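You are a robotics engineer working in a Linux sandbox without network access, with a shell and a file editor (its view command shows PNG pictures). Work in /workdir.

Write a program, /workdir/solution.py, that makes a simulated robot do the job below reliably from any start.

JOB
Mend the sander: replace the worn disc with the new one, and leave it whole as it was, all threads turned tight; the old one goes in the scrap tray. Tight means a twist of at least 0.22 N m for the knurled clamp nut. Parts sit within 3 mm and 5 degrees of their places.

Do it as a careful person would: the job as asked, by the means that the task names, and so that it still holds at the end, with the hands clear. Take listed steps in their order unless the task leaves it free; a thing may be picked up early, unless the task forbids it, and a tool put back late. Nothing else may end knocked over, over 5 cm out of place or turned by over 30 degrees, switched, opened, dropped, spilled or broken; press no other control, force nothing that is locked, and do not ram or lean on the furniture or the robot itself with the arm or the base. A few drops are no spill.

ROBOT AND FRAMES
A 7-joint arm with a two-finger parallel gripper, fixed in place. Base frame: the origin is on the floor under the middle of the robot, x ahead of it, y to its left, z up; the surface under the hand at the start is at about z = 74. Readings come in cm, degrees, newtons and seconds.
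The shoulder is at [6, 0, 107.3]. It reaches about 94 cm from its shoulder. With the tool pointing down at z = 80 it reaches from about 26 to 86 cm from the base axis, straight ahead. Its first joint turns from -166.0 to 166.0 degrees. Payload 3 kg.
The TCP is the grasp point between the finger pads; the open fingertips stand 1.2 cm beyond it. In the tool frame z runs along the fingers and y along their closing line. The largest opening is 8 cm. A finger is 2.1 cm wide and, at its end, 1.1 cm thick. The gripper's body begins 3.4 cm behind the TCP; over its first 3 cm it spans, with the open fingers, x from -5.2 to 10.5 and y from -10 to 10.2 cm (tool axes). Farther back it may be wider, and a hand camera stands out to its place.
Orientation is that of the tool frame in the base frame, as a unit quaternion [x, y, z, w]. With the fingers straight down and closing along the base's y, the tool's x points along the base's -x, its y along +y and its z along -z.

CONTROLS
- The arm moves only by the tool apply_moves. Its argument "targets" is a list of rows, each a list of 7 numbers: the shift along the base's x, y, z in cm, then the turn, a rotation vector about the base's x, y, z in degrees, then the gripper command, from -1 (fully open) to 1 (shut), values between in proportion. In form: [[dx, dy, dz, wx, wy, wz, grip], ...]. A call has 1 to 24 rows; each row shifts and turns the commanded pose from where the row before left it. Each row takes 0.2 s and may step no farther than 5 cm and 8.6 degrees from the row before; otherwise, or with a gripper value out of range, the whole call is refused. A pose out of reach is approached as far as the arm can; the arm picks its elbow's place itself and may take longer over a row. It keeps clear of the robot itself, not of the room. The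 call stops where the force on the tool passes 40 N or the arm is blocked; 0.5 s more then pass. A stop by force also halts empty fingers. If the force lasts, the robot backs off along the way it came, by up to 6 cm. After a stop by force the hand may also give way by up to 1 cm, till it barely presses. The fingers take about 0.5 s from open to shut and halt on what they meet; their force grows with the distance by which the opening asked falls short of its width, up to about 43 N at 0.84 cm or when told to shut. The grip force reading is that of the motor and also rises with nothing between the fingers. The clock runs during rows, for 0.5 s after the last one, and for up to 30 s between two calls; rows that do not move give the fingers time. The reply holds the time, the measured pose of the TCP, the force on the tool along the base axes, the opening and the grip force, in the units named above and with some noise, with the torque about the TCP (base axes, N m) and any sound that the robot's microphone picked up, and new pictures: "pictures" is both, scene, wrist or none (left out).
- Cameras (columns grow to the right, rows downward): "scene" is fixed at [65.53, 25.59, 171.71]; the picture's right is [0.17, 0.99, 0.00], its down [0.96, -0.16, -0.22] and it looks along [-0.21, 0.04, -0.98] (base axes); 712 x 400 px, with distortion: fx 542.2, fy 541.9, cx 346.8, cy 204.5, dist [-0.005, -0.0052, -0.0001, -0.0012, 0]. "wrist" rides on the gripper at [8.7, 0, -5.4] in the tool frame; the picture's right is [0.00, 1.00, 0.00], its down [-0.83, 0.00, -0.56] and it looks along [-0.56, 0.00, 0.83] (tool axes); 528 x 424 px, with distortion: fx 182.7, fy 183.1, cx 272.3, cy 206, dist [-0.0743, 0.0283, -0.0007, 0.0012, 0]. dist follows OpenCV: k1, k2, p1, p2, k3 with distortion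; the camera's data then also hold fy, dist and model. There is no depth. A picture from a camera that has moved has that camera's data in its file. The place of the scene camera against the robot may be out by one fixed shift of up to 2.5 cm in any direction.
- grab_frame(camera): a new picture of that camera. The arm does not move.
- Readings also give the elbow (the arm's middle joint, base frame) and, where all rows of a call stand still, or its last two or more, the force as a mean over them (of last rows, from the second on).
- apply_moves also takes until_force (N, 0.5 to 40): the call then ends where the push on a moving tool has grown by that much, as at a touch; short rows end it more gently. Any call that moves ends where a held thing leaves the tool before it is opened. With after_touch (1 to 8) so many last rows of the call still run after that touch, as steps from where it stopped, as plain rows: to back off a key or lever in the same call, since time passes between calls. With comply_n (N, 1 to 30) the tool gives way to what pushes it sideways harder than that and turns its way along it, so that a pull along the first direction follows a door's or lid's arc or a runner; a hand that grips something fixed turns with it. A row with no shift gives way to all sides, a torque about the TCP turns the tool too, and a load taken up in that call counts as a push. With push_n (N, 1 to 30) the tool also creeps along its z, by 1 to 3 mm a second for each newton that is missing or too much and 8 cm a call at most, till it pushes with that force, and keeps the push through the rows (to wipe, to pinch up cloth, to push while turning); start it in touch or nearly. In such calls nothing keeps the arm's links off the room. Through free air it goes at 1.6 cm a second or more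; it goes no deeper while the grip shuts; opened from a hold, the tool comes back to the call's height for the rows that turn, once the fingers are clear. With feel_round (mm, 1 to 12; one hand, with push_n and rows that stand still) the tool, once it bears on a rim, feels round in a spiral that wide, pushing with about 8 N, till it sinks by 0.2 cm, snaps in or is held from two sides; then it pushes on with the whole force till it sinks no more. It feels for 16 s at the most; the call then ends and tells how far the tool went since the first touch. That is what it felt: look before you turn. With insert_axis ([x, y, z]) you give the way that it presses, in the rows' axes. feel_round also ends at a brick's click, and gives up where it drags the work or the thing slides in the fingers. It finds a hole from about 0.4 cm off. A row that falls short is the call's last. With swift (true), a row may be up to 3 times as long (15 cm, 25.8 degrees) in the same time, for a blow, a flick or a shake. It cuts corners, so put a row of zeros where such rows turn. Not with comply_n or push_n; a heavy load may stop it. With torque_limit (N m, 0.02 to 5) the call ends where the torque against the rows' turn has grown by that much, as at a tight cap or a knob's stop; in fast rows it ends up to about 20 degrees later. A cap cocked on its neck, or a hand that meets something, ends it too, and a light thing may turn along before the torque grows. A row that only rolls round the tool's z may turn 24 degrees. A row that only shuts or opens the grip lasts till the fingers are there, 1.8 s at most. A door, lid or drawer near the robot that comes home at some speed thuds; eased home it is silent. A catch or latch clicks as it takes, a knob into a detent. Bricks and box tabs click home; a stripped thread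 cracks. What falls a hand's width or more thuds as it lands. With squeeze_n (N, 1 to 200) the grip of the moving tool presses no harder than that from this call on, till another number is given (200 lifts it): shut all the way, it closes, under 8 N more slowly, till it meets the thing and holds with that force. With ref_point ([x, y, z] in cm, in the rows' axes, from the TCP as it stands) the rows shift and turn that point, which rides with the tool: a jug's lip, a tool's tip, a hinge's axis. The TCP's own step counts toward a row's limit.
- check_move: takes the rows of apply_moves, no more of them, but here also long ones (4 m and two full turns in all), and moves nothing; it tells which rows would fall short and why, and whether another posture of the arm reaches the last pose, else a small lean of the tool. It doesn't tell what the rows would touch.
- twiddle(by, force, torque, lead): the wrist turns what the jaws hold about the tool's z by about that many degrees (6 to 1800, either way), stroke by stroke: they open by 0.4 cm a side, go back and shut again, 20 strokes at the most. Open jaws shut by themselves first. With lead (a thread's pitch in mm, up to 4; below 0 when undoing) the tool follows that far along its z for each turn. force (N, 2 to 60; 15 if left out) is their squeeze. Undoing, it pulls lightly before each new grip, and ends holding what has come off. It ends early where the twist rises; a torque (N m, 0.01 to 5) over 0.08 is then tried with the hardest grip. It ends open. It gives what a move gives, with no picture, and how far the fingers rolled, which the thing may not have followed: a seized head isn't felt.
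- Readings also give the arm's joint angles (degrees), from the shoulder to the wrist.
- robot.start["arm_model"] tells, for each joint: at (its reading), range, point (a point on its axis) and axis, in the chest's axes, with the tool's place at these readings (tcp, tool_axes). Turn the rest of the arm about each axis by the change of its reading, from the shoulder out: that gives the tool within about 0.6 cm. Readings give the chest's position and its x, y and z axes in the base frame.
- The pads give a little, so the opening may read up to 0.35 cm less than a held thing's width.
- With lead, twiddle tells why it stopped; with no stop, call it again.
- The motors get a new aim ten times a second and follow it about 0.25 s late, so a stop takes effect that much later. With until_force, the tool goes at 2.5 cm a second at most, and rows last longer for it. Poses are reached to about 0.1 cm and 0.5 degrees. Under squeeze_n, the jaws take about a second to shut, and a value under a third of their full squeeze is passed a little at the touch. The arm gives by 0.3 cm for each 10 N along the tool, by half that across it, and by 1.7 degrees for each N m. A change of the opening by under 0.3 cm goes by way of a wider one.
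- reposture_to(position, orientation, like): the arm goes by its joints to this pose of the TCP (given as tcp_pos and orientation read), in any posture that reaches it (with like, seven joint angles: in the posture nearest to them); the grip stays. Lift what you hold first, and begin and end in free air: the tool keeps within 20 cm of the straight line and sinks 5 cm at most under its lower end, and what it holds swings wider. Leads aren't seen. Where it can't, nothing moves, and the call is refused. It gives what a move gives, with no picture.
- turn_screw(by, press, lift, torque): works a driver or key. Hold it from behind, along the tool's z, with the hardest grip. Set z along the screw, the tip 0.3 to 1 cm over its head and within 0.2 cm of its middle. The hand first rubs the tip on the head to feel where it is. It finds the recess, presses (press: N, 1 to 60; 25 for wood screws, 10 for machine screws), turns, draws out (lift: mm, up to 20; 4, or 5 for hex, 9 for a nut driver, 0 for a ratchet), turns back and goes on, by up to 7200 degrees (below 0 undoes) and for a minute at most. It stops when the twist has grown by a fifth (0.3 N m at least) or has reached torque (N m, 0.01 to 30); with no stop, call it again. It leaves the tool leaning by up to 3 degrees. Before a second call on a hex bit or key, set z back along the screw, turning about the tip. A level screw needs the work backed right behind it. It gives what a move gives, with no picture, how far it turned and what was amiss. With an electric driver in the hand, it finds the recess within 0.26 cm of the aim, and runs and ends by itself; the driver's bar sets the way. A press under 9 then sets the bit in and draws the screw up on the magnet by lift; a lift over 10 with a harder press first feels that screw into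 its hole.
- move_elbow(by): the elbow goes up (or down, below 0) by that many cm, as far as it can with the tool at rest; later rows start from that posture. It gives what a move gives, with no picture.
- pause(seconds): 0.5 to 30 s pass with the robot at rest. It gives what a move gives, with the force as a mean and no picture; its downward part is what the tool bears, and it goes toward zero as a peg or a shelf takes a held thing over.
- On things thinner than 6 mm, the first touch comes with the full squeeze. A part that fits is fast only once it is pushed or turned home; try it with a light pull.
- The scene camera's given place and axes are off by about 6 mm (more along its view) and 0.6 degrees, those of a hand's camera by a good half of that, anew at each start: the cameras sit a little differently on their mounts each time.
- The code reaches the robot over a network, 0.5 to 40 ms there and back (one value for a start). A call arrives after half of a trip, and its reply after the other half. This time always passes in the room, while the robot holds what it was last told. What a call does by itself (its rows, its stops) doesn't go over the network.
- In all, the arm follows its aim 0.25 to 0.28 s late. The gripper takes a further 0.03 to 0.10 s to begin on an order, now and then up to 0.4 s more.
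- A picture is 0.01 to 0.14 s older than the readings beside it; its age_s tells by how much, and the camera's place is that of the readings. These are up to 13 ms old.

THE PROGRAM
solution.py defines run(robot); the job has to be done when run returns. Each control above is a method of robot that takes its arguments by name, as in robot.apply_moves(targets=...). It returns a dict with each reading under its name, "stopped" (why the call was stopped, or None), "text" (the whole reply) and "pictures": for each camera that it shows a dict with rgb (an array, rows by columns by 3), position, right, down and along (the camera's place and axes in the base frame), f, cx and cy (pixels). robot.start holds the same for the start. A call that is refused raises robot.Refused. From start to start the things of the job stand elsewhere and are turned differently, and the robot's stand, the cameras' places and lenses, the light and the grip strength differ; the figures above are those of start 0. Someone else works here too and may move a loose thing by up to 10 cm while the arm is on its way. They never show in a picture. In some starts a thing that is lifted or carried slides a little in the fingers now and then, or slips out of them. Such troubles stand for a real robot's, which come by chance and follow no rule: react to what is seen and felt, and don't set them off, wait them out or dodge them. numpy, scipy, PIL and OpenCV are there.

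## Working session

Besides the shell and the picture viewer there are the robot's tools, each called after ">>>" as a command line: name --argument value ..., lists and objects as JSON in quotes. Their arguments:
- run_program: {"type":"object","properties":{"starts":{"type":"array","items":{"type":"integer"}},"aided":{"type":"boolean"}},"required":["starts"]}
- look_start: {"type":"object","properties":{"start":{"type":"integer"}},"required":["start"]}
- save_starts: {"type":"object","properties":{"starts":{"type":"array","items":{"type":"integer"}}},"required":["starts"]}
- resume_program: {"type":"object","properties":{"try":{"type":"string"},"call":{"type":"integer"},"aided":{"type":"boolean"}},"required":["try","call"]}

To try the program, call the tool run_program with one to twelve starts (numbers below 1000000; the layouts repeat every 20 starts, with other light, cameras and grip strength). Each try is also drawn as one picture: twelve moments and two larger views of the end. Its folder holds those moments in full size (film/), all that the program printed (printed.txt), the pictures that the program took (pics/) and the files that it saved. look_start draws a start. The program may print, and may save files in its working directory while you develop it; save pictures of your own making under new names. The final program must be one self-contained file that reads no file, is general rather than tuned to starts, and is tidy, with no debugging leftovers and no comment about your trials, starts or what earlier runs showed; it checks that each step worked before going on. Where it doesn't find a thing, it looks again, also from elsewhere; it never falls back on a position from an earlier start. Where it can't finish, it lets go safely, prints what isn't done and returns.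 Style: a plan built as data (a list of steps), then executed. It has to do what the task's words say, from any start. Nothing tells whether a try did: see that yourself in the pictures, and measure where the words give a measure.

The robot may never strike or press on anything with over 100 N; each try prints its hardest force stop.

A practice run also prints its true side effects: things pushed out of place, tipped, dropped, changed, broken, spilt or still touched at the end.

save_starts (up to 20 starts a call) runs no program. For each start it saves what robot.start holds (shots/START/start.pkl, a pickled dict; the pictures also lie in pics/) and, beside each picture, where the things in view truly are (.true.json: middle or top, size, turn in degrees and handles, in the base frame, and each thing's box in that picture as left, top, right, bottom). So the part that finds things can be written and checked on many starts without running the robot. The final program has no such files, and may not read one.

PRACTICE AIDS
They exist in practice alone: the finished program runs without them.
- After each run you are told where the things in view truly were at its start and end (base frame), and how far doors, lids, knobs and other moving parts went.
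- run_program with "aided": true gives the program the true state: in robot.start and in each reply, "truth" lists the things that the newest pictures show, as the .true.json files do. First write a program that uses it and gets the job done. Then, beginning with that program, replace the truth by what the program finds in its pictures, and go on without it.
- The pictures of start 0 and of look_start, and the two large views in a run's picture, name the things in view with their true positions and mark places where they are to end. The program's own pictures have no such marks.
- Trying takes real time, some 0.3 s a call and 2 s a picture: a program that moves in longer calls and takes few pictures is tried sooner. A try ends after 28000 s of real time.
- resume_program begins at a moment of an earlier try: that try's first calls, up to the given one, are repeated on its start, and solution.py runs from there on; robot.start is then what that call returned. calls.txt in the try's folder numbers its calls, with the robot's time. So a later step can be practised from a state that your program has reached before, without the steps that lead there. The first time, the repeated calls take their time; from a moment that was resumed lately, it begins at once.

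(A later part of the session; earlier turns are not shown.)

>>> run_program --starts '[36,38,42,45]' --aided true

```text
start 36: the program ran to its end; ended at 430 s after 211 calls; force stops 0; side effects: none; picture: runs/027_start36/film.png
truly, at the start (base frame, cm): new disc middle [53.8, 50.9, 75.4], turned -175.0 degrees; knurled clamp nut middle [52.3, 32.5, 87.1], turned -45.0 degrees; worn disc middle [52.3, 32.5, 84.8], turned -45.0 degrees; scrap tray top [65.8, 17.7, 74.4], turned -45.0 degrees
truly, at the end (base frame, cm): new disc middle [64.4, 55.9, 75.4], turned 90.0 degrees; knurled clamp nut middle [66.5, 46.5, 74.9], turned -54.0 degrees; worn disc middle [66.1, 17.3, 75.8], turned -80.0 degrees; scrap tray top [65.8, 17.7, 74.4], turned -45.0 degrees; scrap tray middle [65.8, 17.7, 77.0], turned -45.0 degrees
While trying to fit the new disc: it slipped out of the fingers.
While trying to fit the new disc: there is no room to turn the new disc over.
While trying to fit the new disc: there is no room to turn the new disc over.
While trying to fit the new disc: the new disc lies so that the hand cannot grip it.
Not done: fit the new disc; screw the clamp nut on; tighten the clamp nut; take the hand away and look the sander over.

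start 38: the program ran to its end; ended at 369 s after 192 calls; force stops 0; side effects: none; picture: runs/027_start38/film.png
truly, at the start (base frame, cm): new disc middle [48.1, 60.1, 75.4], turned 55.0 degrees; knurled clamp nut middle [55.9, 43.1, 87.1], turned -45.0 degrees; worn disc middle [55.9, 43.1, 84.8], turned -45.0 degrees; scrap tray top [69.3, 28.3, 74.4], turned -45.0 degrees; scrap tray middle [69.3, 28.3, 77.0], turned -45.0 degrees
truly, at the end (base frame, cm): new disc middle [73.3, 47.7, 75.4], turned 91.0 degrees; knurled clamp nut middle [41.9, 37.4, 74.9], turned 167.0 degrees; worn disc middle [69.4, 28.3, 75.8], turned -87.0 degrees; scrap tray top [69.3, 28.3, 74.4], turned -45.0 degrees; scrap tray middle [69.3, 28.3, 77.0], turned -45.0 degrees
While trying to fit the new disc: it slipped out of the fingers.
While trying to fit the new disc: there is no room to turn the new disc over.
While trying to fit the new disc: there is no room to turn the new disc over.
While trying to fit the new disc: there is no room to turn the new disc over.
Not done: fit the new disc; screw the clamp nut on; tighten the clamp nut; take the hand away and look the sander over.

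start 42: the program ran to its end; ended at 608 s after 304 calls; force stops 0; side effects: none; picture: runs/027_start42/film.png
truly, at the start (base frame, cm): new disc middle [34.0, 50.3, 75.4], turned -169.0 degrees; knurled clamp nut middle [48.8, 43.1, 87.1], turned -45.0 degrees; worn disc middle [48.8, 43.1, 84.8], turned -45.0 degrees; scrap tray top [62.2, 28.3, 74.4], turned -45.0 degrees
truly, at the end (base frame, cm): new disc middle [40.4, 68.6, 75.4], turned 119.0 degrees; knurled clamp nut middle [44.7, 61.1, 74.9], turned -41.0 degrees; worn disc middle [62.5, 28.1, 75.8], turned -91.0 degrees; scrap tray top [62.2, 28.3, 74.4], turned -45.0 degrees
While trying to put the worn disc into the scrap tray: it slipped out of the fingers.
While trying to fit the new disc: it slipped out of the fingers.
While trying to fit the new disc: the new disc lies so that the hand cannot grip it.
While trying to fit the new disc: the new disc lies so that the hand cannot grip it.
While trying to fit the new disc: the new disc lies so that the hand cannot grip it.
Not done: fit the new disc; screw the clamp nut on; tighten the clamp nut; take the hand away and look the sander over.

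start 45: the program ran to its end; ended at 359 s after 177 calls; force stops 0; side effects: none; picture: runs/027_start45/film.png
truly, at the start (base frame, cm): new disc middle [41.2, 59.4, 75.4], turned -133.0 degrees; knurled clamp nut middle [52.3, 39.6, 87.1], turned -45.0 degrees; worn disc middle [52.3, 39.6, 84.8], turned -45.0 degrees; scrap tray top [65.8, 24.8, 74.4], turned -45.0 degrees; scrap tray middle [65.8, 24.8, 77.0], turned -45.0 degrees
truly, at the end (base frame, cm): new disc middle [54.7, 63.6, 75.4], turned 118.0 degrees; knurled clamp nut middle [52.5, 55.4, 74.9], turned 15.0 degrees; worn disc middle [66.0, 24.6, 75.8], turned -86.0 degrees; scrap tray top [65.8, 24.8, 74.4], turned -45.0 degrees; scrap tray middle [65.8, 24.8, 77.0], turned -45.0 degrees
While trying to fit the new disc: it slipped out of the fingers.
While trying to fit the new disc: there is no room to turn the new disc over.
While trying to fit the new disc: there is no room to turn the new disc over.
While trying to fit the new disc: there is no room to turn the new disc over.
Not done: fit the new disc; screw the clamp nut on; tighten the clamp nut; take the hand away and look the sander over.
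```

```bash
cd /workdir; ls; ls runs | tail -20; wc -l dev/src/*.py; cat dev/build.sh dev/lg.sh
```

```text
dev
pics
runs
shots
solution.py
start0
025_start52
025_start53
025_start54
025_start55
025_start56
025_start57
025_start58
025_start59
026_start36
026_start37
026_start38
026_start41
026_start42
026_start44
026_start45
026_start48
027_start36
027_start38
027_start42
027_start45
  134 dev/src/1_head.py
  168 dev/src/2_view.py
  205 dev/src/3_parts.py
  177 dev/src/4_arm.py
  541 dev/src/5_job.py
 1225 total
#!/bin/bash
# build.sh [final | extra files...]
cd /workdir/dev
if [ "$1" = final ]; then cat src/[1-5]_*.py > ../solution.py; else cat src/[1-5]_*.py wrap.py "$@" > ../solution.py; fi
python -m py_compile ../solution.py && wc -l ../solution.py
#!/bin/bash
# short log view
for d in "$@"; do echo "=== $d"; grep -E 'DROP|search|best_grasp|!!|take_load|turn_over|^sander|Trace|Error' runs/$d/log.txt | sed -E 's/^ +//; s/ \. \. / /; s/clamp nut/nut/; s/ t [0-9]+//; s/Pose\(\[[^]]*\] /(/' | cut -c1-150; done
```

```bash
cd /workdir; cat dev/src/1_head.py dev/src/2_view.py
```

```text
"""Mend the sander: swap its worn disc for the new one and turn the clamp nut tight.

Lengths are in cm and angles in degrees, in the robot's base frame. The job is the list
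PLAN at the end of this file; every step checks its own outcome and raises Setback if it
went wrong, upon which the hand is made safe and the step begins again by looking.
"""
from collections import namedtuple

import cv2
import numpy as np
from scipy.ndimage import gaussian_filter1d
from scipy.optimize import least_squares, minimize
from scipy.spatial.transform import Rotation

# The parts
DISC_RADIUS, DISC_HEIGHT, PLATE_THICKNESS, HUB_RADIUS = 5.0, 2.8, 1.15, 2.2
LABEL_INNER, LABEL_OUTER = 0.92, 2.09
NUT_RADIUS, NUT_HEIGHT, NUT_BORE, LEAD = 1.65, 1.8, 0.57, 0.15
COLLAR_RADIUS, COLLAR_HEIGHT = 1.12, 0.65  # the narrow underside of the nut
NUT_GRIP_ON_SPINDLE = 1.5  # the TCP above the nut's underside
TRAY_WIDTH, TRAY_LENGTH = 15.0, 20.0
BODY_RADIUS, BASE_HALF_WIDTH = 4.4, 7.0

# Heights, corrected as a whole by a touch on the nut (see Arm.datum)
BENCH = 74.0
BASE_TOP, TRAY_FLOOR, TRAY_RIM = BENCH + 0.8, BENCH + 0.4, BENCH + 6.0
SEAT, SPINDLE_TIP = BENCH + 9.4, BENCH + 13.2
NUT_SEAT = SEAT + DISC_HEIGHT
NUT_TOP = NUT_SEAT + NUT_HEIGHT
TRAVEL = NUT_TOP + 5.0

# The robot
FINGERTIP, WIDEST = 1.2, 8.0
MOST_SLIDE = 1.6  # how far a part can slide down in the fingers and still be held
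ARM_LENGTH, WRIST_HEIGHT, WRIST_OFFSET = 71.9, 20.7, 8.8
PITCH_RANGE = (-24.0, 56.0)  # how far the hand can lean with its fingertips at the bench
YAW_RANGE = (-95.0, 185.0)  # about the direction in which the arm reaches out

# Tipping a disc over: the TCP's way, as (ahead of the disc's middle, above the bench)
TIPPING_PITCH, TIPPING_OPENING = 35.0, 5.0
TIPPING_PATH = ((-8.0, 1.7), (-4.6, 1.7), (-1.8, 4.7), (1.9, 7.5), (6.4, 8.2), (9.5, 7.7))

SNUG, TIGHT = 0.16, 0.29  # N m; tight leaves a margin over the 0.22 that are asked for
ATTEMPTS = 12

UP = np.array([0.0, 0.0, 1.0])
POINTING_DOWN = Rotation.from_quat([0, 1, 0, 0])

Pose = namedtuple("Pose", "foot axis")  # the middle of a part's underside, and its own "up"
Fixture = namedtuple("Fixture", "centre heading")
Grasp = namedtuple("Grasp", "position attitude opening width misfit")


class Setback(Exception):
    """A step went otherwise than planned."""


class Impasse(Setback):
    """A setback that another attempt is unlikely to overcome."""


# ---------------------------------------------------------------- geometry

def direction(angle):
    angle = np.radians(angle)
    return np.stack([np.cos(angle), np.sin(angle), np.zeros_like(angle)], axis=-1)


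def bearing(vector):
    return np.degrees(np.arctan2(vector[..., 1], vector[..., 0]))


def spokes(count):
    return direction(np.arange(count) * 360.0 / count)


def at_height(point, z):
    return np.array([point[0], point[1], z], float)


def apart(a, b):
    """Distance as seen from above."""
    return np.linalg.norm((a - b)[..., :2], axis=-1)


def normalised(vectors):
    return vectors / np.maximum(np.linalg.norm(vectors, axis=-1, keepdims=True), 1e-9)


def dot(a, b):
    return np.sum(a * b, axis=-1)


def tilt(axis):
    return np.degrees(np.arccos(np.clip(axis[..., 2], -1, 1)))


def spokes_round(axes, count):
    """Unit vectors at right angles to each axis: (..., count, 3)."""
    first = normalised(np.cross(axes, [0.8, 0.6, 0.01]))[..., None, :]
    second = np.cross(axes[..., None, :], first)
    flat = spokes(count)
    return first * flat[:, :1] + second * flat[:, 1:2]


def cylinder(pose, radius, heights, count=24):
    ring = pose.foot + radius * spokes_round(pose.axis, count)
    return np.concatenate([ring + height * pose.axis for height in heights])


def grid(centre, half_width, step):
    offsets = np.arange(-half_width, half_width + step / 2, step)
    x, y = np.meshgrid(offsets, offsets)
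    return centre + np.stack([x, y, np.zeros_like(x)], axis=-1)


def rectangle(fixture, width, length, z, per_side=1):
    """Points on the outline of a level rectangle whose width lies along the heading."""
    across, along = direction(fixture.heading) * width / 2, direction(fixture.heading + 90) * length / 2
    corners = at_height(fixture.centre, z) + np.array([across + along, along - across, -across - along, across - along])
    return np.linspace(corners, np.roll(corners, -1, axis=0), per_side, endpoint=False).reshape(-1, 3)


def outside(points, fixture, width, length):
    """How far points lie outside such a rectangle, seen from above (below 0: inside)."""
    offsets = points - fixture.centre
    return np.maximum(abs(offsets @ direction(fixture.heading)) - width / 2,
                      abs(offsets @ direction(fixture.heading + 90)) - length / 2)


def ramp(values, zero, one):
    return np.clip((values - zero) / (one - zero), 0, 1)


# ---------------------------------------------------------------- pictures

class View:
    """A picture, its colour classes (0 to 1 for each pixel) and the camera that took it."""

    def __init__(self, picture, datum=0.0, mount=np.zeros(6), fingertip=None):
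        self.picture, self.datum = picture, datum
        self.remount(mount)
        rgb = picture["rgb"].astype(np.float32)
        if fingertip is not None:
            rgb = rgb[:int(self.project(fingertip)[1]) - 6]
        pixels = rgb[::4, ::4].reshape(-1, 3)
        pixels = pixels[np.argsort(np.ptp(pixels, axis=1) / (pixels.max(axis=1) + 1))[:len(pixels) * 2 // 3]]
        white = np.median(pixels[pixels.sum(axis=1) >= np.median(pixels.sum(axis=1))], axis=0)
        r, g, b = np.moveaxis(rgb / np.maximum(white, 1), 2, 0)
        self.light = (r + g + b) / 3
        redness, yellowness = (r - g) / (self.light + 0.1), (g - b) / (self.light + 0.1)
        self.red = ramp(redness, 0.4, 0.7) * ramp(yellowness, 0.45, 0.3)
        self.green = ramp(redness, -0.15, -0.4)
        self.yellow = ramp(yellowness, 0.3, 0.5) * ramp(redness, -0.1, 0.1)
        self.dark = ramp(self.light, 0.34, 0.24) * ramp(redness, 0.6, 0.3)
        self.brown = (ramp(cv2.GaussianBlur(yellowness, (0, 0), 1.0), 0.025, 0.06) * ramp(abs(redness), 0.3, 0.2)
                      * ramp(self.light, 0.7, 0.55))
        self.grey = 1 - np.max([self.red, self.green, self.yellow, self.dark, self.brown], axis=0)

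    def remount(self, mount):
        """Corrects the camera's stated place by a shift and a turn, both in its own axes."""
        axes = np.array([self.picture[name] for name in ("right", "down", "along")], float)
        self.origin = np.array(self.picture["position"], float) - self.datum * UP + mount[:3] @ axes
        self.axes = Rotation.from_rotvec(mount[3:], degrees=True).as_matrix() @ axes

    def project(self, points):
        lens = self.picture
        local = (points - self.origin) @ self.axes.T
        x, y = (np.clip(local[..., i] / np.maximum(local[..., 2], 1e-3), -2.5, 2.5) for i in (0, 1))
        k1, k2, p1, p2, k3 = lens.get("dist", np.zeros(5))
        rr = x * x + y * y
        radial = 1 + rr * (k1 + rr * (k2 + rr * k3))
        u = x * radial + 2 * p1 * x * y + p2 * (rr + 2 * x * x)
        v = y * radial + 2 * p2 * x * y + p1 * (rr + 2 * y * y)
        return np.stack([lens["f"] * u + lens["cx"], lens.get("fy", lens["f"]) * v + lens["cy"]], axis=-1)

    def scale(self, point):
        """Pixels to the cm at a point."""
        return self.picture["f"] / np.linalg.norm(point - self.origin)

    def sample(self, image, points, beyond=0.0):
        pixels = self.project(points).astype(np.float32).reshape(-1, points.shape[-2], 2)
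        values = cv2.remap(image, pixels, None, cv2.INTER_LINEAR, borderValue=(beyond,) * 4)
        return values.reshape(points.shape[:-1] + image.shape[2:])

    def shows(self, points):
        return self.sample(np.ones_like(self.light), points)

    def silhouette(self, points):
        """The pixels that the convex hull of some points covers."""
        mask = np.zeros_like(self.light)
        hull = cv2.convexHull(np.round(np.clip(self.project(points), -2000, 2000) * 16).astype(np.int32))
        return cv2.fillConvexPoly(mask, hull, 1.0, shift=4)


def match_rings(view, pattern, centre, half_width):
    """Where level rings of colour, each (colour, radius, height), are best seen: (score, place)."""
    places = grid(at_height(centre, 0), half_width, 0.5)
    score = np.ones(places.shape[:2])
    for colour, radius, height in pattern:
        score *= np.mean([view.sample(getattr(view, colour), places + radius * spoke + height * UP)
                          for spoke in spokes(12)], axis=0)
    best = np.unravel_index(score.argmax(), score.shape)
    peak = (score >= 0.7 * score[best]) & (apart(places, places[best]) < 1.5)
    return score[best], places[peak].mean(axis=0)


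SANDER_PATTERN = (("grey", 1.1, NUT_TOP), ("dark", 3.0, SEAT + PLATE_THICKNESS), ("brown", 4.4, SEAT + PLATE_THICKNESS))
MENDED_PATTERN = (("grey", 1.1, NUT_TOP), ("green", 1.85, NUT_SEAT), ("dark", 4.4, SEAT + PLATE_THICKNESS))
NEW_DISC_PATTERN = (("green", 1.5, BENCH + DISC_HEIGHT), ("dark", 4.0, BENCH + PLATE_THICKNESS), ("grey", 6.2, BENCH))


def sander_heading(views, axis):
    """The direction of the brass air inlet; the yellow lock knob is a quarter turn clockwise of it."""
    headings = np.arange(0.0, 360.0, 2.0)
    inlets = at_height(axis, BENCH + 4.5) + 7.0 * direction(headings)
    knobs = at_height(axis, BENCH + 8.0) + 5.4 * direction(headings - 90)
    seen = sum(view.sample(cv2.GaussianBlur(view.yellow, (0, 0), 0.4 * view.scale(inlets[0])), places)
               for view in views for places in (inlets, knobs))
    return headings[seen.argmax()]


def fit_tray(views, near):
    """Fits a box to the largest red patch within sight of a place; None if there is none in good view."""
    places = grid(at_height(near, TRAY_RIM - 1), 45, 0.5)
    red = max((view.sample(view.red, places) > 0.5 for view in views), key=np.sum)
    count, labels, stats, _ = cv2.connectedComponentsWithStats(red.astype(np.uint8))
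    if count < 2:
        return None
    patch = places[labels == 1 + stats[1:, cv2.CC_STAT_AREA].argmax()]
    middle, _, turn = cv2.minAreaRect(patch[:, :2].astype(np.float32))

    def outlines(x):
        tray = Fixture(at_height(x, BENCH), x[2])
        corners = np.r_[rectangle(tray, TRAY_WIDTH, TRAY_LENGTH, TRAY_RIM),
                        rectangle(tray, TRAY_WIDTH - 1, TRAY_LENGTH - 1, BENCH)]
        return [view.silhouette(corners) for view in views]

    def misfit(x):
        return -sum(np.sum(mask * (view.red - view.grey)) for view, mask in zip(views, outlines(x)))

    guesses = [np.array([*middle, turn + quarter]) for quarter in (0, 90)]
    best = min((minimize(misfit, guess, method="Nelder-Mead", options=dict(
        initial_simplex=guess + np.diag([2, 2, 6], 1)[:, 1:], xatol=0.1, fatol=np.inf)) for guess in guesses),
        key=lambda result: result.fun)
    tray = Fixture(at_height(best.x, BENCH), best.x[2])
    in_sight = max(view.shows(rectangle(tray, TRAY_WIDTH, TRAY_LENGTH, TRAY_RIM, 8)).mean() for view in views)
    return tray if in_sight > 0.55 and -best.fun > 0.5 * sum(mask.sum() for mask in outlines(best.x)) else None


def edge_rays(view, centre, circle, window):
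    """Rays, in the camera's axes, to the edge of a level circle, sought within a window of its radius.

    A circle is (image, radius, height, the sign of the step outwards, whether only its far side shows).
    """
    image, radius, height, sign, far_side_only = circle
    centre, outwards = at_height(centre, height), spokes(48)
    if far_side_only:
        outwards = outwards[outwards @ (view.origin - centre) < radius]
    step = 0.25 / view.scale(centre)
    reach = min(window, 0.6 * radius) + 8 * step
    radii = radius + np.arange(-reach, reach, step)
    profiles = view.sample(getattr(view, image), centre + outwards[:, None] * radii[:, None], np.nan)
    slopes = np.nan_to_num(sign * gaussian_filter1d(profiles, 3, axis=1, order=1, mode="nearest"))[:, 7:-7]
    peak = slopes.argmax(axis=1)
    inner = np.clip(peak, 1, slopes.shape[1] - 2)
    before, top, after = (slopes[np.arange(len(peak)), inner + i] for i in (-1, 0, 1))
    found = radii[7:-7][inner] + step * 0.5 * (before - after) / np.minimum(before - 2 * top + after, -1e-9)
    rays = (centre + outwards * found[:, None] - view.origin) @ view.axes.T
    return rays[(peak == inner) & (top > 0.003)]


def fit_circles(views, centre, circles, calibrate=False):
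    """The common centre of level circles; with calibrate, also the hand camera's true mount."""
    x = nominal = np.r_[centre[:2], [circle[1] for circle in circles], np.zeros(6 * calibrate)]
    stiffness = np.r_[0, 0, np.ones(len(circles)), np.full(6 * calibrate, 1.5)]

    def residuals(x, edges):
        if calibrate:
            for view in views:
                view.remount(x[-6:])
        errors = [stiffness * (x - nominal)]
        for view, index, rays in edges:
            middle, rays = at_height(x, circles[index][2]), rays @ view.axes
            hits = view.origin + rays * (middle[2] - view.origin[2]) / rays[:, 2:]
            errors.append((apart(hits, middle) - x[2 + index]) * view.scale(middle))
        return np.concatenate(errors)

    for window in (0.8, 0.4, 0.25, 0.15):
        edges = [(view, index, edge_rays(view, x, circle, window))
                 for view in views for index, circle in enumerate(circles)]
        if sum(len(rays) for _, _, rays in edges) < 16 * len(views):
            raise Setback("the outline is not clear enough to be measured")
        x = least_squares(residuals, x, args=(edges,), loss="soft_l1", f_scale=0.4).x
        residuals(x, edges)
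    return at_height(x, centre[2]), x[2 + len(circles):]


SANDER_CIRCLES = (("light", DISC_RADIUS, SEAT + PLATE_THICKNESS, 1, True),
                  ("light", NUT_RADIUS, NUT_TOP, -1, True), ("light", NUT_BORE, NUT_TOP, 1, False))
```

```bash
cd /workdir; cat dev/src/3_parts.py dev/src/4_arm.py
```

```text
# ---------------------------------------------------------------- loose parts, lying any way up

def outline(view, middles, axes, radius, half_height, count=20):
    """Points on the outlines of many cylinders as a view sees them, and the way out of each."""
    sight = normalised(middles - view.origin)[:, None]
    radial, axes = spokes_round(axes, count), axes[:, None]
    outwards = normalised(np.cross(np.cross(axes, radial), sight))
    outwards *= np.sign(dot(outwards, radial))[..., None]
    return middles[:, None] + radius * radial + half_height * axes * np.sign(dot(outwards, axes))[..., None], outwards


def facing(view, middles, axes):
    return dot(axes, normalised(view.origin - middles))


class Part:
    """A round part of the job. Subclasses say how well pictures bear out a pose of it."""

    def __init__(self):
        self.pose = None      # where it is known to lie
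        self.last_seen = None

    def place(self, pose):
        self.pose, self.last_seen = pose, pose.foot + self.middle * pose.axis

    def score(self, views, evidence, middles, axes):
        """The mean fit over those views that have the place in their picture."""
        fits = np.array([self.fit(view, found, middles, axes) for view, found in zip(views, evidence)])
        shown = np.array([view.shows(middles) for view in views])
        return (fits * shown).sum(axis=0) / np.maximum(shown.sum(axis=0), min(len(views), 1.5))

    def search(self, views, others, near, half_width):
        """The likeliest pose near a place, in any attitude: (score, pose)."""
        evidence = [self.evidence(view, others) for view in views]
        places = np.array([grid(at_height(near, z), half_width, 0.5) for z in np.arange(BENCH + 1, NUT_TOP + 2)])
        hints = sum(view.sample(self.hint(view, found, view.scale(at_height(near, BENCH + 2))), places)
                    for view, found in zip(views, evidence))
        results = []
        for _ in range(self.guesses):
            guess = places[np.unravel_index(hints.argmax(), hints.shape)]
            hints[np.linalg.norm((places - guess) * [1, 1, 0.4], axis=-1) < 0.6 * self.radius + 0.5] = -np.inf
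            results.append(self.refine(views, evidence, guess))
        return max(results, key=lambda result: result[0])

    def refine(self, views, evidence, guess):
        """Breeds poses round a guess, keeping the best of each ever narrower generation."""
        random = np.random.default_rng(0)
        middles = np.tile(guess, (40, 1))
        axes = np.r_[np.tile(UP, (8, 1)), normalised(random.normal(size=(32, 3)))]
        for spread in np.geomspace(0.3, 0.012, 14):
            middles = np.r_[middles, np.repeat(middles, 12, axis=0)
                            + random.normal(size=(480, 3)) * spread * self.radius * [1, 1, 1.5]]
            axes = np.r_[axes, normalised(np.repeat(axes, 12, axis=0) + random.normal(size=(480, 3)) * spread * 1.2)
                         * random.choice([1, 1, 1, -1], size=(480, 1))]
            lowest = BENCH - 0.2 + self.radius * np.hypot(axes[:, 0], axes[:, 1]) + self.middle * abs(axes[:, 2])
            middles[:, 2] = np.maximum(middles[:, 2], lowest)
            scores = self.score(views, evidence, middles, axes)
            best = np.argsort(-scores)[:40]
            middles, axes = middles[best], axes[best]
        return scores.max(), Pose(middles[0] - self.middle * axes[0], axes[0])

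    def at_rest(self, pose):
        """A pose close to one in which the part rests on the bench is taken to be that one."""
        middle = pose.foot + self.middle * pose.axis
        for angle, height in ((0, self.middle), (90, self.radius), (180, self.height - self.middle)):
            if abs(tilt(pose.axis) - angle) < self.tilt_error and abs(middle[2] - BENCH - height) < 0.4:
                axis = np.cos(np.radians(angle)) * UP + np.sin(np.radians(angle)) * direction(bearing(pose.axis))
                return Pose(at_height(middle, BENCH + height) - self.middle * axis, axis)
        return pose

    def confirm(self, view, others):
        """The pose, shifted a little to where one picture shows it best; None if it is not there."""
        middles = grid(self.pose.foot + self.middle * self.pose.axis, 1.2, 0.1).reshape(-1, 3)
        scores = self.score([view], [self.evidence(view, others)], middles, np.tile(self.pose.axis, (len(middles), 1)))
        if scores.max() < self.glimpse_score:
            return None
        return Pose(middles[scores >= scores.max() - 0.02].mean(axis=0) - self.middle * self.pose.axis, self.pose.axis)


class Disc(Part):
    radius, height, middle = DISC_RADIUS, DISC_HEIGHT, PLATE_THICKNESS / 2
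    grip_height, grip_width, opening = 2.75, 2 * HUB_RADIUS, 7.0
    guesses, glimpse_score, least_score, tilt_error = 3, 0.38, 0.45, 5

    def __init__(self, name, label_colour, rim_colour):
        super().__init__()
        self.name, self.label_colour, self.rim_colour = name, label_colour, rim_colour

    @staticmethod
    def surface(pose):
        return np.r_[cylinder(pose, DISC_RADIUS, (0, PLATE_THICKNESS)),
                     cylinder(pose, 3.6, (PLATE_THICKNESS,), 16), cylinder(pose, HUB_RADIUS, (DISC_HEIGHT,), 12)]

    def grasp(self, attitude, closing, backwards):
        """By the hub or, if the disc stands on edge, by the rim; None if neither suits the attitude."""
        foot, axis = self.pose
        skew = np.degrees(np.arcsin(min(abs(closing @ axis), 1)))
        if skew < 9 and backwards @ axis > 0.9:
            misfit = skew + 0.5 * np.degrees(np.arccos(min(backwards @ axis, 1)))
            return Grasp(foot + self.grip_height * axis, attitude, self.opening, self.grip_width, misfit)
        if skew > 62:
            rim = foot + self.middle * axis + 4.0 * normalised(backwards - (backwards @ axis) * axis)
            return Grasp(rim, attitude, 4.0, PLATE_THICKNESS, 90 - skew)
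        return None

    def circles(self):
        top = self.pose.foot[2] + DISC_HEIGHT
        return (self.label_colour, LABEL_OUTER, top, -1, False), (self.label_colour, LABEL_INNER, top, 1, False)

    def evidence(self, view, others):
        """For each pixel, whether it shows the disc and whether the label: 1 yes, -1 no, 0 can't tell."""
        colour = getattr(view, self.label_colour)
        taken = np.max([view.silhouette(points) for points in others], axis=0)
        body = np.maximum(colour, view.dark * (1 - taken)) - view.grey - 0.6 * view.red
        return cv2.GaussianBlur(body, (0, 0), 1.0), cv2.GaussianBlur(2 * colour - 1, (0, 0), 1.0)

    def hint(self, view, evidence, scale):
        body, label = np.maximum(evidence[0], 0), np.maximum(evidence[1], 0)
        return sum(cv2.GaussianBlur(image, (0, 0), 2 * scale) - cv2.GaussianBlur(image, (0, 0), 6 * scale)
                   for image in (body, label))

    def fit(self, view, evidence, middles, axes):
        body, label = evidence
        points, outwards = outline(view, middles, axes, DISC_RADIUS, self.middle)
        edge = (view.sample(body, points - 0.35 * outwards) - view.sample(body, points + 0.35 * outwards)).mean(axis=1) / 2
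        ring = spokes_round(axes, 10)
        plate = view.sample(body, middles[:, None] + 3.6 * ring).mean(axis=1)
        hub_top = (middles + (DISC_HEIGHT - self.middle) * axes)[:, None] + 1.6 * ring
        hub = np.where(facing(view, middles, axes) > 0.15, view.sample(label, hub_top).mean(axis=1),
                       0.7 * view.sample(body, hub_top).mean(axis=1))
        rim = view.sample(getattr(view, self.rim_colour), points - 0.6 * outwards).mean(axis=1)
        return (0.5 * edge + 0.25 * plate + 0.25 * hub) * (0.4 + 0.6 * ramp(rim, 0.1, 0.6))


class Nut(Part):
    name = "clamp nut"
    radius, height, middle = NUT_RADIUS, NUT_HEIGHT, NUT_HEIGHT / 2
    grip_height, grip_width, opening = 1.6, 2 * NUT_RADIUS, 5.6
    guesses, glimpse_score, least_score, tilt_error = 10, 0.43, 0.54, 18

    @staticmethod
    def surface(pose):
        return np.r_[cylinder(pose, COLLAR_RADIUS, (0,), 8), cylinder(pose, NUT_RADIUS, (COLLAR_HEIGHT, NUT_HEIGHT), 12)]

    def grasp(self, attitude, closing, backwards):
        """Across the knurl; best from the side that lets the hand turn the nut farthest towards upright."""
        foot, axis = self.pose
        skew = np.degrees(np.arcsin(min(abs(closing @ axis), 1)))
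        if skew > 13:
            return None
        knurl = foot + (COLLAR_HEIGHT + NUT_HEIGHT) / 2 * axis
        tips = FINGERTIP * backwards[2] + 1.05 * np.hypot(*backwards[:2]) + 3.0 * abs(closing[2])
        z = max(foot[2] + self.grip_height * (axis[2] > 0.9), knurl[2] + 0.35, self.surface(self.pose)[:, 2].min() + tips + 0.25)
        laid = righted(attitude.rotation().inv().apply(axis), attitude.yaw)
        left_over = tilt((laid.rotation() * attitude.rotation().inv()).apply(axis))
        return Grasp(at_height(knurl, z), attitude, self.opening, self.grip_width,
                     0.5 * skew + 20 * (z - knurl[2]) + 1.5 * max(left_over, 25))

    def circles(self):
        return (("light", NUT_BORE, self.pose.foot[2] + NUT_HEIGHT, 1, False),)

    def evidence(self, view, others):
        """The direction of the edge at each pixel, as a doubled angle, and the brightness."""
        shade = np.log(cv2.GaussianBlur(view.light, (0, 0), 0.9) + 0.05)
        down, right = np.gradient(shade)
        strength = right ** 2 + down ** 2 + 0.015 ** 2
        return np.dstack([right ** 2 - down ** 2, 2 * right * down]) / strength[..., None], shade

    def hint(self, view, evidence, scale):
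        down, right = np.mgrid[-2.2 * scale:2.2 * scale, -2.2 * scale:2.2 * scale]
        distance = np.hypot(right, down) + 1e-6
        weight = ramp(distance, 2.2 * scale, 1.7 * scale) / (distance + 0.5 * scale) / distance ** 2 / scale
        roundness = (cv2.filter2D(evidence[0][..., 0], -1, weight * (right ** 2 - down ** 2))
                     + cv2.filter2D(evidence[0][..., 1], -1, weight * 2 * right * down))
        return roundness * cv2.GaussianBlur(view.grey, (0, 0), scale)

    @staticmethod
    def edge_fit(view, directions, points):
        """How well the picture's edges run along closed curves of points."""
        pixels = view.project(points)
        right, down = np.moveaxis(normalised(np.roll(pixels, 1, axis=1) - np.roll(pixels, -1, axis=1)), -1, 0)
        seen = view.sample(directions, points)
        return seen[..., 0] * (down ** 2 - right ** 2) - seen[..., 1] * 2 * right * down

    def fit(self, view, evidence, middles, axes):
        directions, shade = evidence
        turned, ring = facing(view, middles, axes), spokes_round(axes, 16)
        top_shows = (turned > 0)[:, None, None]
        top, shoulder, foot = ((middles + (height - self.middle) * axes)[:, None] for height in (NUT_HEIGHT, COLLAR_HEIGHT, 0))
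        near_side = ramp(dot(ring, normalised(view.origin - middles)[:, None]), 0.0, 0.2)
        front = self.edge_fit(view, directions, np.where(top_shows, top, shoulder) + NUT_RADIUS * ring).mean(axis=1)
        back = (self.edge_fit(view, directions, np.where(top_shows, shoulder, top) + NUT_RADIUS * ring) * near_side).mean(axis=1)
        face, few = np.where(top_shows, top, foot), ring[:, ::2]
        bore = self.edge_fit(view, directions, face + NUT_BORE * few).mean(axis=1)
        inner, outer = (view.sample(shade, face + radius * few) for radius in (0.9, 1.3))
        contrast = inner.min(axis=1) - view.sample(shade, face)[:, 0]
        hole = ramp(abs(turned), 0.1, 0.4) * (0.2 * bore + 0.15 * ramp(contrast, 0.0, 0.2))
        stepped = ramp(abs(inner - outer).mean(axis=1), 0.02, 0.1)
        collar = self.edge_fit(view, directions, foot + COLLAR_RADIUS * ring)
        way_up = np.where(turned > 0, 0.6 * (1 - stepped), collar.mean(axis=1) * stepped)
        profile = 2 * (collar * near_side).mean(axis=1) * ramp(turned, 0.6, 0.4) * (turned > 0)
        grey = view.sample(view.grey, top + 1.1 * few).mean(axis=1)
        return (0.35 * front + 0.25 * back + hole + 0.25 * np.maximum(way_up, profile)) * (0.3 + 0.7 * grey)


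# ---------------------------------------------------------------- the arm

class Attitude(namedtuple("Attitude", "yaw pitch roll")):
    """The hand's attitude. Yaw is the way its back faces, away from its camera; pitch and roll lean it."""

    def rotation(self):
        return (Rotation.from_euler("z", self.yaw, degrees=True)
                * Rotation.from_rotvec([self.roll, self.pitch, 0], degrees=True) * POINTING_DOWN)

    def backwards(self):
        """The direction from the fingertips to the wrist."""
        return self.rotation().apply(-UP)


def upright(yaw):
    return Attitude(yaw, 0.0, 0.0)


def righted(axis, yaw):
    """The attitude in which to lay down a held part, whose axis is given in the tool's frame.

    The hand leans if the part is held on edge or upside down, so that it falls over towards upright.
    """
    x, y, z = POINTING_DOWN.apply(axis)
    if z > 0.85:
        return upright(yaw)
    if abs(y) > 0.6:
        return Attitude(yaw, 0.0, 22.0 * np.sign(y))
    return Attitude(yaw, np.clip(-np.degrees(np.arctan2(x, z)), *PITCH_RANGE), 0.0)


def body_depth(axes):
    """How far the hand's body reaches below the TCP, given the tool's axes."""
    return -min(axes[2] @ (x, y, -3.4) for x in (-5.2, 10.5) for y in (-10.2, 10.2))


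def box_distance(local, x, y, z):
    """The least distance of points in the tool's frame from a box, mirrored in y (below 0: inside it)."""
    gaps = np.stack([np.maximum(low - values, values - high) for values, (low, high)
                     in zip((local[..., 0], abs(local[..., 1]), local[..., 2]), (x, y, z))], axis=-1)
    return (np.linalg.norm(np.maximum(gaps, 0), axis=-1) + np.minimum(gaps.max(axis=-1), 0)).min(axis=-1)


def clearance(position, axes, opening, obstacles):
    """The room that the hand's body and its fingers have from some points and from the bench."""
    local = (obstacles - position) @ axes
    half = opening / 2
    body = min(box_distance(local, (-5.2, 10.5), (-10.2, 10.2), (-25, -3.0)), 3 * (position[2] - body_depth(axes) - BENCH) + 2)
    tips = np.array([[x, y, FINGERTIP] for x in (-1.05, 1.05) for y in (-half - 1.1, half + 1.1)])
    fingers = min(box_distance(local, (-1.05, 1.05), (-half, half + 1.3), (-0.6, FINGERTIP)),
                  box_distance(local, (-1.2, 1.2), (-half, half + 2.4), (-3.4, -0.6)), position[2] + (tips @ axes[2]).min() - BENCH)
    return body, fingers


class Arm:
    """Moves the hand in straight lines and keeps watch over what it holds."""

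    def __init__(self, robot):
        self.robot, self.reading = robot, robot.start
        self.shoulder = np.array(robot.start["chest position"]) + [6.0, 0.0, 0.0]
        self.datum = 0.0          # how much higher the work stands than the heights above say
        self.mount = np.zeros(6)  # the correction of the hand camera's place
        self.grip = -1.0
        self.held_width = None

    @property
    def position(self):
        return np.array(self.reading["tcp_pos"], float) - self.datum * UP

    @property
    def rotation(self):
        return Rotation.from_quat(self.reading["orientation"])

    @property
    def attitude(self):
        turn = self.rotation * POINTING_DOWN.inv()
        yaw = 2 * np.degrees(np.arctan2(*turn.as_quat()[2:]))
        roll, pitch, _ = (Rotation.from_euler("z", -yaw, degrees=True) * turn).as_rotvec(degrees=True)
        by_wrist = self.outward(self.position) - self.reading["joint angles"][6]
        return Attitude(yaw + 360 * round((by_wrist - yaw) / 360), pitch, roll)

    def outward(self, point):
        return bearing(point - self.shoulder)

    def yaws(self, point, step):
        return self.outward(point) + np.arange(YAW_RANGE[0], YAW_RANGE[1] + 1, step)

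    def slack(self, position, backwards=UP):
        """How much the arm has to spare at a pose: in length, and between its wrist and the bench."""
        flange = position + WRIST_HEIGHT * backwards
        to_shoulder = self.shoulder - flange
        wrist = flange + WRIST_OFFSET * normalised(to_shoulder - (to_shoulder @ backwards) * backwards)
        return min(ARM_LENGTH - np.linalg.norm(wrist - self.shoulder), wrist[2] - BENCH - 10)

    def within_reach(self, position):
        """A position drawn in or out as far as the upright hand needs it."""
        outward = direction(self.outward(position))
        position = position + outward * max(0.0, 27.0 - apart(position, self.shoulder))
        while self.slack(position) < 3:
            position = position - outward
        return position

    def send(self, rows, **options):
        """Runs rows of shifts and turns; tells whether they were stopped."""
        targets = [[*map(float, row), self.grip] for row in rows]
        for first in range(0, len(targets), 24):
            self.reading = self.robot.apply_moves(targets=targets[first:first + 24], **options)
            if self.held_width and (self.reading["grip_width"] < 0.5 * self.held_width
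                                    or "held thing" in (self.reading["stopped"] or "")):
                self.held_width = None
                raise Setback("it slipped out of the fingers")
            if self.reading["stopped"]:
                return True
        return False

    def rows_to(self, position, attitude, step):
        start, shift = np.array(self.attitude), position - self.position
        change = np.array(attitude) - start
        count = int(max(np.linalg.norm(shift) / step, (abs(change[0]) + np.hypot(*change[1:])) / 8.0)) + 1
        rotations = [Attitude(*(start + change * i / count)).rotation() for i in range(count + 1)]
        return [[*shift / count, *(after * before.inv()).as_rotvec(degrees=True)]
                for before, after in zip(rotations, rotations[1:])]

    def move(self, position, attitude=None, step=4.0, **options):
        """Goes to a pose through free air."""
        attitude = attitude or self.attitude
        for _ in range(2):
            if self.send(self.rows_to(position, attitude, step) + [np.zeros(6)], **options):
                raise Setback("the hand met something on its way")
            if np.linalg.norm(self.position - position) < 0.8 and abs(self.attitude.yaw - attitude.yaw) < 3:
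                return
        raise Setback("the arm fell short of its aim")

    def settle(self, position, attitude, tolerance=0.04):
        """Takes out the last millimetres of error."""
        for _ in range(5):
            if np.all(abs(self.position - position) <= (tolerance, tolerance, 2 * tolerance)):
                break
            self.send(self.rows_to(position, attitude, 1.0) + [np.zeros(6)] * 2)

    def feel(self, shift, force, step=0.15):
        """Shifts the hand gently until it meets that force; tells whether it did."""
        count = int(np.linalg.norm(shift) / step) + 1
        return self.send([[*shift / count, 0, 0, 0]] * count + [np.zeros(6)], until_force=force)

    def screw(self, angle, step, **options):
        """Turns about the vertical, anticlockwise from above, following the thread's lead."""
        count = int(np.ceil(abs(angle) / step))
        return self.send([[0, 0, LEAD * angle / 360 / count, 0, 0, angle / count]] * count + [np.zeros(6)], **options)

    def twist(self):
        """The torque about the vertical with the hand at rest, as a mean of several readings."""
        readings = []
        for _ in range(4):
            self.send([np.zeros(6)])
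            readings.append(self.reading["ft_torque"][2])
        return np.mean(readings)

    def open(self, width=WIDEST):
        self.held_width, self.grip = None, 1 - 2 * width / WIDEST
        self.send([np.zeros(6)] * 3)

    def shut(self, width):
        """Grips a thing of about that width."""
        self.grip = 1.0
        halted = all(self.send([np.zeros(6)] * 3) for _ in range(3))
        if halted or abs(self.reading["grip_width"] + 0.1 - width) > 0.45:
            raise Setback("the fingers did not close on it squarely")
        self.held_width = self.reading["grip_width"]

    def view(self, camera="wrist"):
        picture = self.robot.grab_frame(camera=camera)["pictures"][camera]
        if camera == "scene":
            return View(picture, self.datum)
        return View(picture, self.datum, self.mount, self.position + self.rotation.apply([1.05, 0, FINGERTIP]))
```

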